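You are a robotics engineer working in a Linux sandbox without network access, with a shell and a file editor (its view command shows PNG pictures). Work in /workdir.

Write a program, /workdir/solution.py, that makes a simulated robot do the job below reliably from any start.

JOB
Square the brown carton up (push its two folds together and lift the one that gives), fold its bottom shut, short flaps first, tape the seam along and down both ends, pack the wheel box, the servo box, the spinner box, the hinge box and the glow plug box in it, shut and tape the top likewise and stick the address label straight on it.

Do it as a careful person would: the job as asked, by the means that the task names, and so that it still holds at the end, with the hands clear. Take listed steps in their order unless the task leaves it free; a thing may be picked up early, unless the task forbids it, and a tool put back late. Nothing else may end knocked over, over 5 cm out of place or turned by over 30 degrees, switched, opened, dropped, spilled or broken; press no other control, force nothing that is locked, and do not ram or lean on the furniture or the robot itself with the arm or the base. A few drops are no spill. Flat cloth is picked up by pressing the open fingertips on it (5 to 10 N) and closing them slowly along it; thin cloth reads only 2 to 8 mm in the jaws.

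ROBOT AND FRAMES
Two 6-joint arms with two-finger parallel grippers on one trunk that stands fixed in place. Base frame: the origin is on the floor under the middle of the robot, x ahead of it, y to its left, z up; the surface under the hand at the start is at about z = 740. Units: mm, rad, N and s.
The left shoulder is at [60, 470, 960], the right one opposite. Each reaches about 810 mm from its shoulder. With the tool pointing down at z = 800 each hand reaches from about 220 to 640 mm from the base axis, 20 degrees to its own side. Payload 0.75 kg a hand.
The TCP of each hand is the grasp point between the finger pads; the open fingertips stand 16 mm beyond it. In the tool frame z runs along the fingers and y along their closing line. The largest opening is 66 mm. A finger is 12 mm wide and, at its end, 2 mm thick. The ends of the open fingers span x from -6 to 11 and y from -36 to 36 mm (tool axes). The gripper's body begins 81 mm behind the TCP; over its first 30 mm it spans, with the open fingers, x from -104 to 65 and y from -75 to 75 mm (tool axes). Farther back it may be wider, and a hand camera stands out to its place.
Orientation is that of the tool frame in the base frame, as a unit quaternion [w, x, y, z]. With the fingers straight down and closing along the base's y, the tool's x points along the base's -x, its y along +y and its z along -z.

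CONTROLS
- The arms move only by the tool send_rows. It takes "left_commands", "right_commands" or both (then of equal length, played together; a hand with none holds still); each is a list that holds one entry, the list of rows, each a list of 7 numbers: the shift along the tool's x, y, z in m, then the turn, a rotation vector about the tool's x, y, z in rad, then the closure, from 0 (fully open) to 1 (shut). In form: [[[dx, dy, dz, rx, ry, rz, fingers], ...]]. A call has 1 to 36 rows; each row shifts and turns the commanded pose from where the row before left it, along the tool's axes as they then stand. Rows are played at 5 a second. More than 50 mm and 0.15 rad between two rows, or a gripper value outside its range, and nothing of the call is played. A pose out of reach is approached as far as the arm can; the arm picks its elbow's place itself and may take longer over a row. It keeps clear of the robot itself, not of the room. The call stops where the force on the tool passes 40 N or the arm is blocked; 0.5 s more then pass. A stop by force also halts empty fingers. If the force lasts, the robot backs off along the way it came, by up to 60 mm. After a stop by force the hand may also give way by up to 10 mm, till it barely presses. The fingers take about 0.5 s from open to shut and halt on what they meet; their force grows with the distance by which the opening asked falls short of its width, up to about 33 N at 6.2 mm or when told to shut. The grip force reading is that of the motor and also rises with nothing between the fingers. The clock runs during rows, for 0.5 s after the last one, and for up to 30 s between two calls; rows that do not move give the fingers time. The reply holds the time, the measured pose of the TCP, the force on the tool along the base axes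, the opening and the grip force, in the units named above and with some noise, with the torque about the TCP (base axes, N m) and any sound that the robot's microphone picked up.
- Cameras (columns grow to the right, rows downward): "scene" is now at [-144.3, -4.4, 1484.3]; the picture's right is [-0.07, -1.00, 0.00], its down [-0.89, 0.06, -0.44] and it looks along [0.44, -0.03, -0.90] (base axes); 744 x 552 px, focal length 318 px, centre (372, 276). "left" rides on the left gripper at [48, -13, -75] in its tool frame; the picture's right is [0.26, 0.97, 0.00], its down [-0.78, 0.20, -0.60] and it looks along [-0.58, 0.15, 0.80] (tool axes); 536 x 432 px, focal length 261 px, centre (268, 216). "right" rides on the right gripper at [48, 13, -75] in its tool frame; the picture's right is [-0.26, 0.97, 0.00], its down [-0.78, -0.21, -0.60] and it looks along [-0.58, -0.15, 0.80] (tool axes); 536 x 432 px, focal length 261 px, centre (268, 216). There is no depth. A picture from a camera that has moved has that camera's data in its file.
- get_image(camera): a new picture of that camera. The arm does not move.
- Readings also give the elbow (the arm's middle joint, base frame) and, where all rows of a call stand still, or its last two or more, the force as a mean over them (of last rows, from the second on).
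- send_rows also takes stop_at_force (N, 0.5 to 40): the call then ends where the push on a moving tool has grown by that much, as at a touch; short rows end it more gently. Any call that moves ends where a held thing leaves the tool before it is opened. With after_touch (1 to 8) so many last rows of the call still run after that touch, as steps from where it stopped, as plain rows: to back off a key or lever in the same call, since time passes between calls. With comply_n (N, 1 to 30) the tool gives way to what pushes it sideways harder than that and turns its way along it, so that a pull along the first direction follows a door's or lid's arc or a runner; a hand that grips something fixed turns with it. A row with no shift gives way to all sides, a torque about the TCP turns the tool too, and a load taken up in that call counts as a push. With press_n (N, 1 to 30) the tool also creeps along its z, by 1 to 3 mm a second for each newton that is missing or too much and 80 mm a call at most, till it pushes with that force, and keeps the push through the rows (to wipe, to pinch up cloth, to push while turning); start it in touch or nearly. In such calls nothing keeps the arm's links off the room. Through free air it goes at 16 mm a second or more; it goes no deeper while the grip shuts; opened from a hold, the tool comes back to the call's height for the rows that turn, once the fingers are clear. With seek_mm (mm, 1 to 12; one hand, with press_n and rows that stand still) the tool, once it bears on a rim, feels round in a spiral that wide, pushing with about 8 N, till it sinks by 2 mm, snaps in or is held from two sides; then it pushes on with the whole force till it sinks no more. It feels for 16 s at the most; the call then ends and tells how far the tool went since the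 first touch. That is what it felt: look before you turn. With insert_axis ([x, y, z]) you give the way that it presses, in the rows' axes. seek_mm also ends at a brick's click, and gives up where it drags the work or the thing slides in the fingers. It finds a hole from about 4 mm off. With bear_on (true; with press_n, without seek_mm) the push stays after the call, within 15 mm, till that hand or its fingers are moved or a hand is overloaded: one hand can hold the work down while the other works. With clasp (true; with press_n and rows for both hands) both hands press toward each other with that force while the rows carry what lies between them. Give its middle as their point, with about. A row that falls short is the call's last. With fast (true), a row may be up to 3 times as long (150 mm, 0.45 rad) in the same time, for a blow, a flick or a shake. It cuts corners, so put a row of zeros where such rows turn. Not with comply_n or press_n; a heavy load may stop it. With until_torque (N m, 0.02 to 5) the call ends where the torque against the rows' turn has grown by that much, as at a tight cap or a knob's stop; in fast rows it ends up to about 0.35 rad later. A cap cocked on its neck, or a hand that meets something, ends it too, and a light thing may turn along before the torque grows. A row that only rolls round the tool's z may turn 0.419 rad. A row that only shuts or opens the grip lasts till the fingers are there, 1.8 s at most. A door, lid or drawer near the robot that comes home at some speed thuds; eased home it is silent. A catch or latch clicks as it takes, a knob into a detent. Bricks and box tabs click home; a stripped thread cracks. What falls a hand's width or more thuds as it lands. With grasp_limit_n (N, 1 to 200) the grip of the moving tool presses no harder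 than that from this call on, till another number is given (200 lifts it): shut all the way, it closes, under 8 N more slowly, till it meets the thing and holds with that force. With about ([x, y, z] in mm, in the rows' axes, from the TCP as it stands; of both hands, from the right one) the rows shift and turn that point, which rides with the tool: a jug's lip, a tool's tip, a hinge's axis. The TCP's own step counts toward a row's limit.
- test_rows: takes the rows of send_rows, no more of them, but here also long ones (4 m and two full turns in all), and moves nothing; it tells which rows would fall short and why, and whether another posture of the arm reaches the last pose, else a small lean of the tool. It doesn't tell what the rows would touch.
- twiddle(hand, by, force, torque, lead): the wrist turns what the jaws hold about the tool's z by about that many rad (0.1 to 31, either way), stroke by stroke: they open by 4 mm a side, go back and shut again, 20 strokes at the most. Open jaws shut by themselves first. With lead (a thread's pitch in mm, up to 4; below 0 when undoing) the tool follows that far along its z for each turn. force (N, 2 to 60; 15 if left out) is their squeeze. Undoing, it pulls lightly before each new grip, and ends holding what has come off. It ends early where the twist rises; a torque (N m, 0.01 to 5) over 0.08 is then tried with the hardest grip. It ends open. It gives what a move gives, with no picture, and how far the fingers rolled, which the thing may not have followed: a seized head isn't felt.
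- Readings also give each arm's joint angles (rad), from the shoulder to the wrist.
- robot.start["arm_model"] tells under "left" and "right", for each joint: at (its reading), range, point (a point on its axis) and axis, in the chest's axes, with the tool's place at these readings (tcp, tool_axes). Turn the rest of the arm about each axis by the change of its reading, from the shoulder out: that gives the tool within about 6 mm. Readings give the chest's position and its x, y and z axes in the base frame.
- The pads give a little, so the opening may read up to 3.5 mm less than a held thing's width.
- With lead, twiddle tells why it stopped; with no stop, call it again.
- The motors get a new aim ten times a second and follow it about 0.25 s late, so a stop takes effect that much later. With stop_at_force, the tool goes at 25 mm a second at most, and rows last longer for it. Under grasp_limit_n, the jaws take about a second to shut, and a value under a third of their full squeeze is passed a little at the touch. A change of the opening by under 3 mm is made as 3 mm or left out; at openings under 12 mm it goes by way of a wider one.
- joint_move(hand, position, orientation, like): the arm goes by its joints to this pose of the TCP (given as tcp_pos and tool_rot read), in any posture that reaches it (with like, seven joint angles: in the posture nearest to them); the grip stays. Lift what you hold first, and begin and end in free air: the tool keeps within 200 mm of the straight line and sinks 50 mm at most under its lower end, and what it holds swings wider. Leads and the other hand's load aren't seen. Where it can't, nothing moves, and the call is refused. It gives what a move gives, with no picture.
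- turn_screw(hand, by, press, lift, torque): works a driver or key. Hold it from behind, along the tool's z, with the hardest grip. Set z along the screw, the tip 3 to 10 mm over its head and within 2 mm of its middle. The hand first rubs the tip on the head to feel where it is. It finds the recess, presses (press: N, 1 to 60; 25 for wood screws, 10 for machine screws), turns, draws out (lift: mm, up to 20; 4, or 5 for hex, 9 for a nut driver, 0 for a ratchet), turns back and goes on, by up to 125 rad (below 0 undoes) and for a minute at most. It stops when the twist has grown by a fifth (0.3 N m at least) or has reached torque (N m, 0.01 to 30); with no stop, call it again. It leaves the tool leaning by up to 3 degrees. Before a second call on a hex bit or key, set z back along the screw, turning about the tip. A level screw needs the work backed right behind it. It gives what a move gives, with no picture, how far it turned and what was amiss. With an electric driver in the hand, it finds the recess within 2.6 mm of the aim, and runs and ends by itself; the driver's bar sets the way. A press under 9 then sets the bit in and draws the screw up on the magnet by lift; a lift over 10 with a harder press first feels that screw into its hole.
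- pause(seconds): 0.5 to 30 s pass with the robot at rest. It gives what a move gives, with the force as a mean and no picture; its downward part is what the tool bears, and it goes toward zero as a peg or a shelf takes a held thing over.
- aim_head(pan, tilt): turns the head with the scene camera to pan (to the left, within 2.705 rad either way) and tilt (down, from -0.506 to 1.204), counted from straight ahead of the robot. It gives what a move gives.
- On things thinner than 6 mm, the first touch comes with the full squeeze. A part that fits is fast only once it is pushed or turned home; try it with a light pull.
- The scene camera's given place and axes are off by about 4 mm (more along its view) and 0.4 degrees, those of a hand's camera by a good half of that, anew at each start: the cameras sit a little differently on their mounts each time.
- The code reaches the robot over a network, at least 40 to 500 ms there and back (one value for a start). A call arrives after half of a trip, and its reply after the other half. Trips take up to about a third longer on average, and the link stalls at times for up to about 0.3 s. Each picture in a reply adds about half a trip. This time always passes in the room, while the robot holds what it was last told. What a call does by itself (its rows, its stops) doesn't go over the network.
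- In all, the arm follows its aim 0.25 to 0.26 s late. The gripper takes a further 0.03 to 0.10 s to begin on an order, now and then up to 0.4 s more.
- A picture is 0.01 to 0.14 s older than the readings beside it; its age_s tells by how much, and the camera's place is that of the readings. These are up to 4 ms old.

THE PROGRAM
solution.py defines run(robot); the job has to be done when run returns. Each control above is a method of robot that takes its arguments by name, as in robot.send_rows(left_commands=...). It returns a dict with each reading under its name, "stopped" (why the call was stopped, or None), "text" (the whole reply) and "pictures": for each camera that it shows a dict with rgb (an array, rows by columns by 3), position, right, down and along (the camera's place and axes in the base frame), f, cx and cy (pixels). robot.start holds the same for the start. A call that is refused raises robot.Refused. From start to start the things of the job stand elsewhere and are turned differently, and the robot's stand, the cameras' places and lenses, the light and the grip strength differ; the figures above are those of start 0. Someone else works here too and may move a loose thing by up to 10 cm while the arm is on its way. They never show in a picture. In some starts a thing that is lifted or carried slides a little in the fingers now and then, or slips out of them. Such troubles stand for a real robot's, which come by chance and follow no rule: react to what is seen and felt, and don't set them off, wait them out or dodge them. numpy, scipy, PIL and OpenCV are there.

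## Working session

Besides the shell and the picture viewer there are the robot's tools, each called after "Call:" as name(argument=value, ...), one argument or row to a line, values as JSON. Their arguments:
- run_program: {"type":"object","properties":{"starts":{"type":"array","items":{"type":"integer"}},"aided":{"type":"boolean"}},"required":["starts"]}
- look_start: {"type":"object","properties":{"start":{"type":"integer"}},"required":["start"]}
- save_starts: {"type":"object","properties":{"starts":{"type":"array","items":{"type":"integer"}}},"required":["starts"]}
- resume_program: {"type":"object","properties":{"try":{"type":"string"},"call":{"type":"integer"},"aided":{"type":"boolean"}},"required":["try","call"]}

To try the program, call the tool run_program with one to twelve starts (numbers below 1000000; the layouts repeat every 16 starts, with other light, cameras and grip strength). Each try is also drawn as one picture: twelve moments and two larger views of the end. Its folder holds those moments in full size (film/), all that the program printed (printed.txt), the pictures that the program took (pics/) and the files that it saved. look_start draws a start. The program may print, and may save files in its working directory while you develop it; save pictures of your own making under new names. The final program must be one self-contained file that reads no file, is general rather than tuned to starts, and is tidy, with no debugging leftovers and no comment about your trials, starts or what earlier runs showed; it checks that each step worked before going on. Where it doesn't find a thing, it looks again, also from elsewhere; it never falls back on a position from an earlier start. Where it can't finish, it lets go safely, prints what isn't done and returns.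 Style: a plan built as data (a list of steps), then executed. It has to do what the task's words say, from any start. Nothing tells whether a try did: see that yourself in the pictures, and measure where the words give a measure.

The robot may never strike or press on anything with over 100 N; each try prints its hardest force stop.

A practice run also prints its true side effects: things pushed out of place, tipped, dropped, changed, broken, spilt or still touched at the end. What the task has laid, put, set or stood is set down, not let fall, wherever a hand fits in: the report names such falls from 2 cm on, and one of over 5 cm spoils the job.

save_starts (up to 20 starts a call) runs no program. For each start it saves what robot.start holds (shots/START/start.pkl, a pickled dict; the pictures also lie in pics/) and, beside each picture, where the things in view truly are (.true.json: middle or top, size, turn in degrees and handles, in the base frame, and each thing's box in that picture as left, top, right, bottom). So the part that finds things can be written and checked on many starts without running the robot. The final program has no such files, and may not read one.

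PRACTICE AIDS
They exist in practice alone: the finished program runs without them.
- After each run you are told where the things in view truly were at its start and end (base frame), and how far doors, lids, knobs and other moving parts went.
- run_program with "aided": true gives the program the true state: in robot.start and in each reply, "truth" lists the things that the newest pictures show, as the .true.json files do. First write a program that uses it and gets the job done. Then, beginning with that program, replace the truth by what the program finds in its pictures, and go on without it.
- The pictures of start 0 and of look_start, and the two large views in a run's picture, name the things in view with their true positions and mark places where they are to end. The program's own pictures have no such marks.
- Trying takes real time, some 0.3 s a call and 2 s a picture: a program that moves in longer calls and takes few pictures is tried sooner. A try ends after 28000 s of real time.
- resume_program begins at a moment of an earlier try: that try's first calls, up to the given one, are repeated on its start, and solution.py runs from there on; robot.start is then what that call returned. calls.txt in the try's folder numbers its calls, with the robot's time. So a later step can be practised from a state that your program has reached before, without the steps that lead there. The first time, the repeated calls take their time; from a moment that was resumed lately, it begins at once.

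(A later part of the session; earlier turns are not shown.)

```bash
cd /workdir; wc -l src/*; cat src/50_carton.py
```

```text
   647 src/10_core.py
   378 src/20_sight.py
   142 src/30_finders.py
   199 src/40_cell.py
   384 src/50_carton.py
   220 src/60_tape.py
   229 src/70_boxes.py
   116 src/80_label.py
    72 src/90_plan.py
  2387 total
# ---------------------------------------------------------------- squaring the carton up

TIP = vec(2.5, 0, 17)  # the middle of the shut fingertips in the tool frame
PUSH = 30  # the force reading in N at which the folds are pressed together hard enough
CREASE = 8.0  # how high the right fingertip has to push on its fold

# The angle at the left fold, how far the tips press in (inf: by the whole push), the share of the sideways shift, speed.
OPENING = [(2, -8, 0, 40), (2, -8, 0, 40), (2, np.inf, 0, 25), (2, np.inf, 0, 25), (17, np.inf, 0, 40),
           (17, np.inf, 0, 40), (25, 9, 0, 80), (35, 5, 0, 80), (45, 3, 0, 80), (60, 2, 0.4, 80), (75, 2, 0.9, 80),
           (90, 2, 1, 80)]
# Card springs back, so it is then bent on past square by raising the left fold about the bottom right one.
OVERBENDING = [0, 10, 20, 30, 40, 46]
# The way back: the angle, how far up the hands go, how far out, and how far out if the carton is wedged between them.
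RELEASING = [(40, 0, 0, 0), (30, 0, 0, 0), (20, 0, 0, 4), (10, 0, 0, 9), (2, -4, 3, 15), (0, 6, 20, 26),
             (0, 46, 50, 50)]


def opening_keys(carton):
    start = deg(carton.corner)
    return OPENING if start < 8 else [(start, -8, 0, 40), (start, 6, 0, 30)] + [k for k in OPENING if k[0] > start + 5]


@motion(BOTH, 0, shared=choices(offset=(0, -18, 18, -34, 34)), facing=(1, -1), skew=(0, -15, 15))
def push_on_the_folds(cell, arm, offset, skew, facing, level=0, deepest=12, wedged=1):
    """The shut hands feel for the bench beside the folds, push the folds together, raise the right one and bend the
    carton on. The level corrects a hand's height; deepest is how far the tips press in."""
    carton = cell.carton
    frame = carton.base @ pose((0, (WIDTH * np.cos(carton.corner) - LENGTH) / 2, 0))
    shift = np.clip(apply(frame, LENGTH / 2 * Y)[1] - max(-85, cell.mat[1, 3] - 70), -50, 110)

    def tip(left, right):
        y, z, tilt = left if arm is cell.left else right
        along = rot_z(rad(skew)) @ vec(0, arm.sign * np.sin(rad(tilt)), -np.cos(rad(tilt)))
        return frame @ tool_at(vec(offset, y, z + level), tool_axes(along, x=facing * heading(rad(skew))),
                               TIP + 2 * arm.sign * facing * Y)

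    def opened(angle, press, share):
        press = min(press, deepest)
        fold = vec(-share * shift - WIDTH * np.cos(rad(angle)), CARD + WIDTH * np.sin(rad(angle)))
        push = press * unit(vec(LENGTH - share * shift, CARD) - fold) + (0, 2 * (angle < 20))
        return tip((LENGTH - share * shift - press, np.interp(angle, (17, 30, 45), (3.2, 6, 11)),
                    np.interp(angle, (60, 90), (31, 43))), (*(fold + push), np.interp(angle, (45, 90), (40, 55))))

    def bent(angle, up=0, least=0, most=0):
        out = least + wedged * (most - least)
        return tip((LENGTH * np.cos(rad(angle)) + 1.5 + out - shift, LENGTH * np.sin(rad(angle)) + 17.5 + up,
                    np.interp(angle, (0, 20), (45, 60))), (-1.5 - out - shift, WIDTH + 4.5 + 0.6 * up, 60))

    side, rise = -WIDTH * np.cos(carton.corner) - 12, WIDTH * np.sin(carton.corner)
    rise *= carton.corner > rad(8)
    heights = [(60, 60 + rise), (8, 8), (-8, -6), (12, 34 + rise), (9, 18 + rise)]
    run = [tip((LENGTH + 12, left, 31), (side, right, 40)) for left, right in heights]
    run += [opened(*key[:3]) for key in opening_keys(carton)]
    return run + [bent(angle) for angle in OVERBENDING] + [bent(*key) for key in RELEASING]


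def square_up(cell):
    """The carton gives only if it is pushed firmly and at the height of its creases, to a millimetre or two."""
    def revise(arm, **changes):
        option = {**ways[arm].option, **changes}
        ways[arm] = ways[arm]._replace(option=option, run=push_on_the_folds.make(cell, arm, **option))

    def excess():
        return gap(left.at, right.at)[0] - gap(left.goal, right.goal)[0]

    def raise_right(by):
        revise(right, level=ways[right].option['level'] + by)

    def play(first, last, dwell=0):
        cell.move(legs(ways, first, last), speeds[first:last], dwell=dwell)
        return last

    def height(arm):
        return apply(arm.at, TIP + 2 * arm.sign * ways[arm].option['facing'] * Y)[2] - BENCH

    if cell.attempt:
        make_room(cell)
    (left, right), ways = cell.arms, cell.approach(push_on_the_folds)
    speeds = [80, 80, 25, 60, 60] + [key[3] for key in opening_keys(cell.carton)] + [50, 50, 50, 70, 70, 70]
    done = play(1, 3, dwell=2)
    floor = {arm: height(arm) for arm in cell.arms}
    for arm in cell.arms:
        log('   touch', floor[arm])
        revise(arm, level=np.clip(floor[arm] - 2.2, -10, 8))
    done = play(done, 5, dwell=1)
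    raise_right(right.goal[2, 3] - right.at[2, 3])
    if cell.carton.corner < rad(8):
        for _ in range(4):
            done = play(done, 7, dwell=1) - 1
            low = floor[right] + CREASE - height(right)
            if abs(low) < 0.6:
                break
            raise_right(0.8 * low)
        deepest, missing = 0, 12
        while missing > 3 and deepest < 24:
            deepest += missing / 3
            for arm in cell.arms:
                revise(arm, deepest=deepest)
            done = play(done, 8, dwell=1) - 1
            missing = PUSH + 1.5 * cell.attempt - max(norm(left.force), norm(right.force))
            raise_right(np.clip(0.8 * (floor[right] + CREASE - height(right)), -0.5, 2))
        done = play(done, 14)
        log('   excess', excess())
        if excess() > 26:
            cell.move({arm: way.run[12:4:-1] + [shifted(way.run[k], (-25 if arm is right else 12) * Y) for k in (5, 0)]
                       for arm, way in ways.items()}, speed=60)
            raise Trouble('the carton does not give')
    play(done, len(speeds))
    middle = np.mean([apply(way.run[-2], TIP) for way in ways.values()], 0)
    middle -= ways[left].option['offset'] * cell.carton.base[:3, 0]
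    cell.carton = Carton('lying', (*middle[:2], cell.carton.plan[2]), rad(86))
    cell.wait(16)
    for arm in cell.arms:
        revise(arm, wedged=ramp(excess(), 7, 16))
    cell.move(legs(ways, len(speeds)), speed=85)


def is_squared(cell):
    return cell.see_carton(*(cell.carton.but(corner=corner) for corner in (1.9, 1.1, 0.7, 0.35, FLAT))).corner > rad(72)


@motion('right', 0, facing=(1, -1), tilt=(0, -12), turn=(0, 90))
def nudge_of_the_flat_carton(cell, _, offset, travel, facing, tilt, turn):
    axes = tool_axes(np.tan(rad(tilt)) * Y - Z, x=facing * heading(rad(turn)))
    edge = -(LENGTH + WIDTH) / 2 - 2 - 7 * bool(turn)
    return [cell.carton.base @ tool_at(vec(offset, edge + y, z), axes, TIP)
            for y, z in ((-12, 70), (-12, 4), (travel, 4), (travel - 10, 70))]


def nudged(carton, offset, travel):
    """The flat carton after a push on its right edge, some way from the middle."""
    share = travel / (offset ** 2 + 120 ** 2)
    return carton.but(plan=plan_of(carton.base @ pose(120 ** 2 * share * Y, rot_z(offset * share))))


def needed_nudge(cell):
    """The push that gives both hands room at the flat carton's folds, or None if they have it."""
    def cost(nudge):
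        supposed = cell.supposing(boxes={}, carton=nudged(cell.carton, **nudge))
        return supposed.weigh(push_on_the_folds)[0] + nudge['travel'] / 15 + 40 * max(0, -supposed.carton.plan[2] - 0.05)

    if cell.carton.corner > FLAT or cost({'offset': 0, 'travel': 0}) < 22:
        return None
    return min((nudge for _, nudge in choices(offset=(-90, -45, 0), travel=(40, 70, 100))), key=cost)


def nudge_carton(cell, nudge):
    ways = cell.approach(nudge_of_the_flat_carton, **nudge)
    cell.move(legs(ways, 1, 2), speed=80)
    cell.settle(cell.right)
    cell.move(legs(ways, 2), speed=[50, 120])
    cell.carton = nudged(cell.carton, **nudge)
    cell.park()
    cell.see_carton()


# ---------------------------------------------------------------- moving the carton

@motion('right', 44, tilt=(15, 25, 35), lag=(10, 17), swerve=(20, 10, 30), facing=(1, -1), dragging=(40, 50, 62))
def lift_by_the_flap(cell, _, tilt, lag, swerve, facing, dragging):
    """The hand pinches the upper flap at the lying carton's mouth and tips it up about its far lower edge.
    It drags that edge to its place early, for the edge has to stay put while the carton passes over it."""
    carton, place = cell.carton, cell.taping_place
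    side = WIDTH / 2 * heading(carton.corner)
    edge, pinch = side + vec(0, CARD, -126), -side + vec(10, -CARD / 2, 110)
    first, last = apply(carton.frame, edge), apply(carton.but(stance='bottom up', plan=place).frame, edge)
    last -= 8 * heading(place[2] - rad(105))  # the flap bends and slides in the fingers, and lets the carton run ahead

    def raised(angle, lift):
        share = ramp(angle, 6, dragging)
        yaw = rot_z(carton.plan[2] + share * (place[2] - PI / 2 - carton.plan[2]))
        held = tool_at(first + share * (last - first) + lift * Z, yaw @ rot_y(rad(angle)) @ LYING, edge)
        hand = yaw @ rot_y(rad(np.clip(angle, tilt, 90 - lag)))
        return pose(apply(held, pinch), hand @ tool_axes(heading(rad(swerve)), y=facing * Z))

    grasp, end = raised(0, 0), raised(90, 0)
    return ([shifted(grasp, -50 * grasp[:3, 2]), grasp]
            + [raised(angle, 10 - 7 * ramp(angle, 30, 45)) for angle in range(10, 91, 10)]
            + [end, shifted(end, 30 * Z), shifted(end, 30 * Z - 35 * end[:3, 2])])


def stand_up(cell):
    if cell.carton.stance != 'lying':
        return shift_carton(cell, cell.taping_place)
    arm, ways = cell.right, cell.approach(lift_by_the_flap)
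    cell.move(legs(ways, 1, 2), speed=80)
    cell.pinch('flap', {arm: 12}, 11)
    cell.move(legs(ways, 2, -2), speed=[130] * 9 + [50])
    cell.carton = cell.carton.but(stance='bottom up', plan=cell.taping_place, flaps=(0, 0, 0, 0))
    cell.grip({arm: lift_by_the_flap.width})
    cell.move(legs(ways, -2))


def stands_at(cell, place):
    return norm(cell.carton.plan[:2] - place[:2]) < 22 and abs(wrap(cell.carton.plan[2] - place[2])) < rad(9)


def is_stood_up(cell):
    fallen = cell.carton.but(stance='lying', plan=cell.carton.plan - (0, 0, PI / 2))
    return cell.see_carton(*[fallen] * (cell.carton.stance != 'lying')).stance != 'lying' and stands_at(cell, cell.taping_place)


@motion(BOTH, 40, shared=choices(tilt=(0, 12, 22)), facing=(1, -1), lean=(0, 15, -15, 30, -30))
def carry_by_the_flaps(cell, arm, place, tilt, facing, lean):
    """Both hands pinch the upright short flaps and slide the carton to a place."""
    def pinch(frame, up=0):
        along = -Z - np.tan(rad(lean)) * Y + np.tan(rad(tilt)) * arm.sign * X
        axes = rot_z(cell.carton.corner - PI / 2) @ tool_axes(along, y=facing * X)
        return frame @ pose((-arm.sign * (LENGTH + CARD) / 2, 0, 108 + up), axes)

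    first, last = cell.carton.frame, cell.carton.but(plan=place).frame
    return ([pinch(first, 55), pinch(first)] + [pinch(blend(first, last, k / 4), 4) for k in range(5)]
            + [pinch(last), pinch(last, 55)])


def shift_carton(cell, place):
    ways = cell.approach(carry_by_the_flaps, place=place)
    cell.move(legs(ways, 1, 2), speed=100)
    cell.pinch('flaps', dict.fromkeys(cell.arms, 10), 9)
    cell.move(legs(ways, 2, -1), speed=80)
    cell.carton = cell.carton.but(plan=place)
    cell.grip(dict.fromkeys(cell.arms, 30))
    cell.move(legs(ways, -1))


def bring_to_taping(cell):
    shift_carton(cell, cell.taping_place)


def is_at_taping(cell):
    cell.see_carton()
    return stands_at(cell, cell.taping_place)


# The share of the way, the roll, the height of the grip, the hands' tilt, how far they press, the speed.
TURNING = [(0, 0, 152, 33, -45, 0), (0, 0, 108, 33, -8, 100), (0, 0, 108, 33, 10, 30), (0, 0, 108, 33, 10, 30),
           (0.1, 0, 170, 25, 10, 100), (0.2, 20, 200, 20, 10, 100), (0.3, 50, 205, 12, 10, 120),
           (0.4, 90, 205, 0, 10, 120), (0.5, 130, 205, -12, 10, 120), (0.7, 160, 200, -22, 10, 120),
           (0.9, 180, 160, -28, 10, 120), (1, 180, 108, -33, 10, 100), (1, 180, 80, -33, 10, 40),
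           (1, 180, 80, -33, -12, 30)]
DIAGONAL = np.arctan2(WIDTH / 2 + CARD, LENGTH / 2 + CARD)


@motion(BOTH, FULL_OPENING, shared=choices(direction=(1, -1)), steeper=(0, 6, 12))
def roll_over(cell, arm, direction, steeper):
    """Open fingers take two opposite corners between them, and roll the carton over about that diagonal."""
    first, last = cell.carton.plan - (0, 0, DIAGONAL), cell.packing_place + (0, 0, DIAGONAL)
    out, run = -arm.sign * X, []
    for share, roll, height, tilt, press, _ in TURNING:
        frame = on_bench(*(first + share * (last - first))) @ pose(height * Z, rot_x(direction * rad(roll)))
        axes = tool_axes(-Z * np.tan(rad(tilt + steeper * (share == 0))) - out, x=Z)
        run.append(frame @ tool_at((107.4 - press) * out - arm.sign * 12.4 * Y, axes,
                                   TIP + np.interp(tilt, (-10, 10), (-8.5, 8.5)) * X))
    return run + [shifted(run[-1], -70 * run[-1][:3, 2])]


def turn_over(cell):
    if cell.carton.stance == 'upright':
        return shift_carton(cell, cell.packing_place)
    cell.move(legs(cell.approach(roll_over), 1), speed=[key[5] for key in TURNING[1:]] + [80])
    cell.carton = Carton('upright', cell.packing_place, PI - cell.carton.corner)


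def is_upright(cell):
    unturned = Carton('bottom up', cell.taping_place, flaps=[PI / 2] * 4)
    return cell.see_carton(unturned).stance == 'upright' and stands_at(cell, cell.packing_place)


# ---------------------------------------------------------------- the flaps

SHORT, LONG = [1, 3], [0, 2]

# The flap's angle, the fingertip's distance from its crease and from its middle, the hand's outward tilt and width.
SHORT_FOLD = [(0, 60, 8, 15, 30), (20, 60, 8, 15, 30), (40, 60, 8, 16, 30), (60, 60, 10, 20, 30), (75, 58, 14, 22, 30),
              (90, 56, 18, 22, 22), (110, 55, 25, 17, 14), (130, 55, 25, 13, 14), (145, 55, 25, 8, 14),
              (160, 55, 25, 3, 14), (172, 55, 25, 0, 14)]


def on_flap(out, angle, radius, off=0):
    """A point off a flap's outer face in the carton's frame, given the side it is on and its fold in degrees."""
    hinge = out * (LENGTH / 2, WIDTH / 2, 0) + (SHORT_HINGE if out[0] else LONG_HINGE) * Z
    c, s = np.cos(rad(angle)), np.sin(rad(angle))
    return hinge + radius * (c * Z - s * out) + (CARD + off) * (c * out + s * Z)


def leading_edge(tilt, angle, facing):
    """The edge of the fingertips that meets a flap which is folded by an angle, with the hand tilted outward."""
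    return TIP + 8.5 * facing * np.interp(tilt + angle, (80, 100), (1, -1)) * X


def with_flaps(carton, which, angle):
    flaps = carton.flaps.copy()
    flaps[which] = rad(angle)
    return carton.but(flaps=flaps)


@motion(BOTH, 30, side=(1, -1), lean=(22, 29))
def short_fold(cell, arm, deepest, side, lean):
    """The fingers go astride a short flap and push it with the outer one's pad, for on their slippery ends the open
    carton would shear away. They take it so far down that it springs back no higher than level."""
    out, start = -arm.sign * X, max(0, deg(cell.carton.flaps[SHORT].min()))

    def pad(angle, radius, aside, tilt, width, off=0):
        axes = tool_axes(np.tan(rad(lean)) * side * Y - Z - np.tan(rad(tilt)) * out, x=-side * Y)
        point = on_flap(out, np.clip(angle, start, deepest), radius, off) + aside * side * Y
        return cell.carton.frame @ tool_at(point, axes, TIP + (8.5, width / 2 * np.sign(axes[:, 1] @ out), 0))

    folding = [pad(*key) for key in SHORT_FOLD]
    astride = pad(*SHORT_FOLD[0], off=11)
    return [shifted(astride, 45 * Z), astride] + folding + folding[-2:4:-1] + [shifted(folding[5], 70 * Z)]


def fold_short_flaps(cell, deepest, hold):
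    ways, count = cell.approach(short_fold, deepest=deepest), 2 + len(SHORT_FOLD)
    widths = [short_fold.width] + [key[4] for key in SHORT_FOLD]
    cell.move(legs(ways, 1, count), speed=[90] + [55] * 9 + [40] * 2, widths=dict.fromkeys(ways, widths))
    cell.wait(hold)
    cell.carton = with_flaps(cell.carton, SHORT, 92)
    cell.move(legs(ways, count), speed=90)


def are_folded(cell, pair, least):
    """Whether a pair of flaps is folded by some degrees. If not, the hands may have hidden one from the first look."""
    likely = [cell.carton] + [with_flaps(cell.carton, which, 5) for which in (pair[:1], pair[1:], pair)]
    if cell.see_carton(*likely).flaps[pair].min() < rad(least):
        cell.park()
        cell.see_carton(*likely)
    return cell.carton.flaps[pair].min() >= rad(least)


def short_flaps_are_in(cell, *_):
    return are_folded(cell, SHORT, 55)


@motion(BOTH, 0, facing=(1, -1), tilt=(3, 10, 18), lean=(0, -10, -20))
def long_fold(cell, arm, facing, tilt, lean):
    """The left arm is the softer one in this direction and has to lead, or the carton would slip from between."""
    def tip(angle, radius, off):
        lead = 15 * np.cos(rad(angle)) * ramp(angle, start, start + 14) * (arm is cell.left and not off)
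        return tool_at(on_flap(out, angle, radius, off) - lead * out, axes, leading_edge(tilt, angle, facing))

    out = arm.sign * Y
    start = min(deg(cell.carton.flaps[0 if arm is cell.right else 2]), 30)
    keys = [(start, 100, 30), (start, 62, 20)]
    keys += [(start + share * (60 - start), 60 - 8 * share, 0) for share in (0, 0.25, 0.5, 0.75, 1)]
    keys += [(80, 48, 0), (106, 50, 0), (45, 55, 15), (20, 100, 25)]
    tilt, lean = (40 - tilt, lean) if arm is cell.right else (22 - tilt / 2, 45 + lean)
    axes = tool_axes(-Z - np.tan(rad(tilt)) * out - np.tan(rad(lean)) * X, x=-facing * out)
    return [cell.carton.frame @ tip(*key) for key in keys]


def fold_long_flaps(cell):
    ways = cell.approach(long_fold)
    cell.move(legs(ways, 1, 2), speed=100)
    cell.settle(*cell.arms)
    cell.move(legs(ways, 2, -2), speed=[60] + [50] * 4 + [40] * 2)
    cell.wait(15)
    cell.carton = with_flaps(cell.carton, LONG, 52)
    cell.move(legs(ways, -2), speed=[80, 120])


def long_flaps_are_in(cell):
    return are_folded(cell, LONG, 40)


@motion(BOTH, 0, lean=(28, 22, 34, 40))
def push_outward(cell, arm, lean):
    out = -arm.sign * Y
    keys = [(0, 115, 22), (0, 58, 22), (0, 58, 4), (20, 58, 3), (40, 58, 2), (60, 58, 0), (80, 58, 0), (95, 58, 0),
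            (95, 58, 0), (95, 58, 0), (70, 58, 0), (45, 62, 10), (15, 125, 10)]
    return [cell.carton.frame @ tool_at(
        on_flap(out, -angle, radius, -CARD - off),
        tool_axes(arm.sign * np.tan(rad(lean)) * X - Z - np.interp(angle, (60, 120), (0.16, 0)) * out, x=arm.sign * X),
        TIP) for angle, radius, off in keys]


def spread_long_flaps(cell):
    """Bends the long flaps outward, to make room for a hand in the carton."""
    cell.move(legs(cell.approach(push_outward), 1), speed=[80] * 6 + [40] * 3 + [100] * 3)
    cell.carton = with_flaps(cell.carton, LONG, -50)


def long_flaps_are_out(cell):
    return cell.see_carton(with_flaps(cell.carton, LONG, -10)).flaps[LONG].max() < rad(-36)
```

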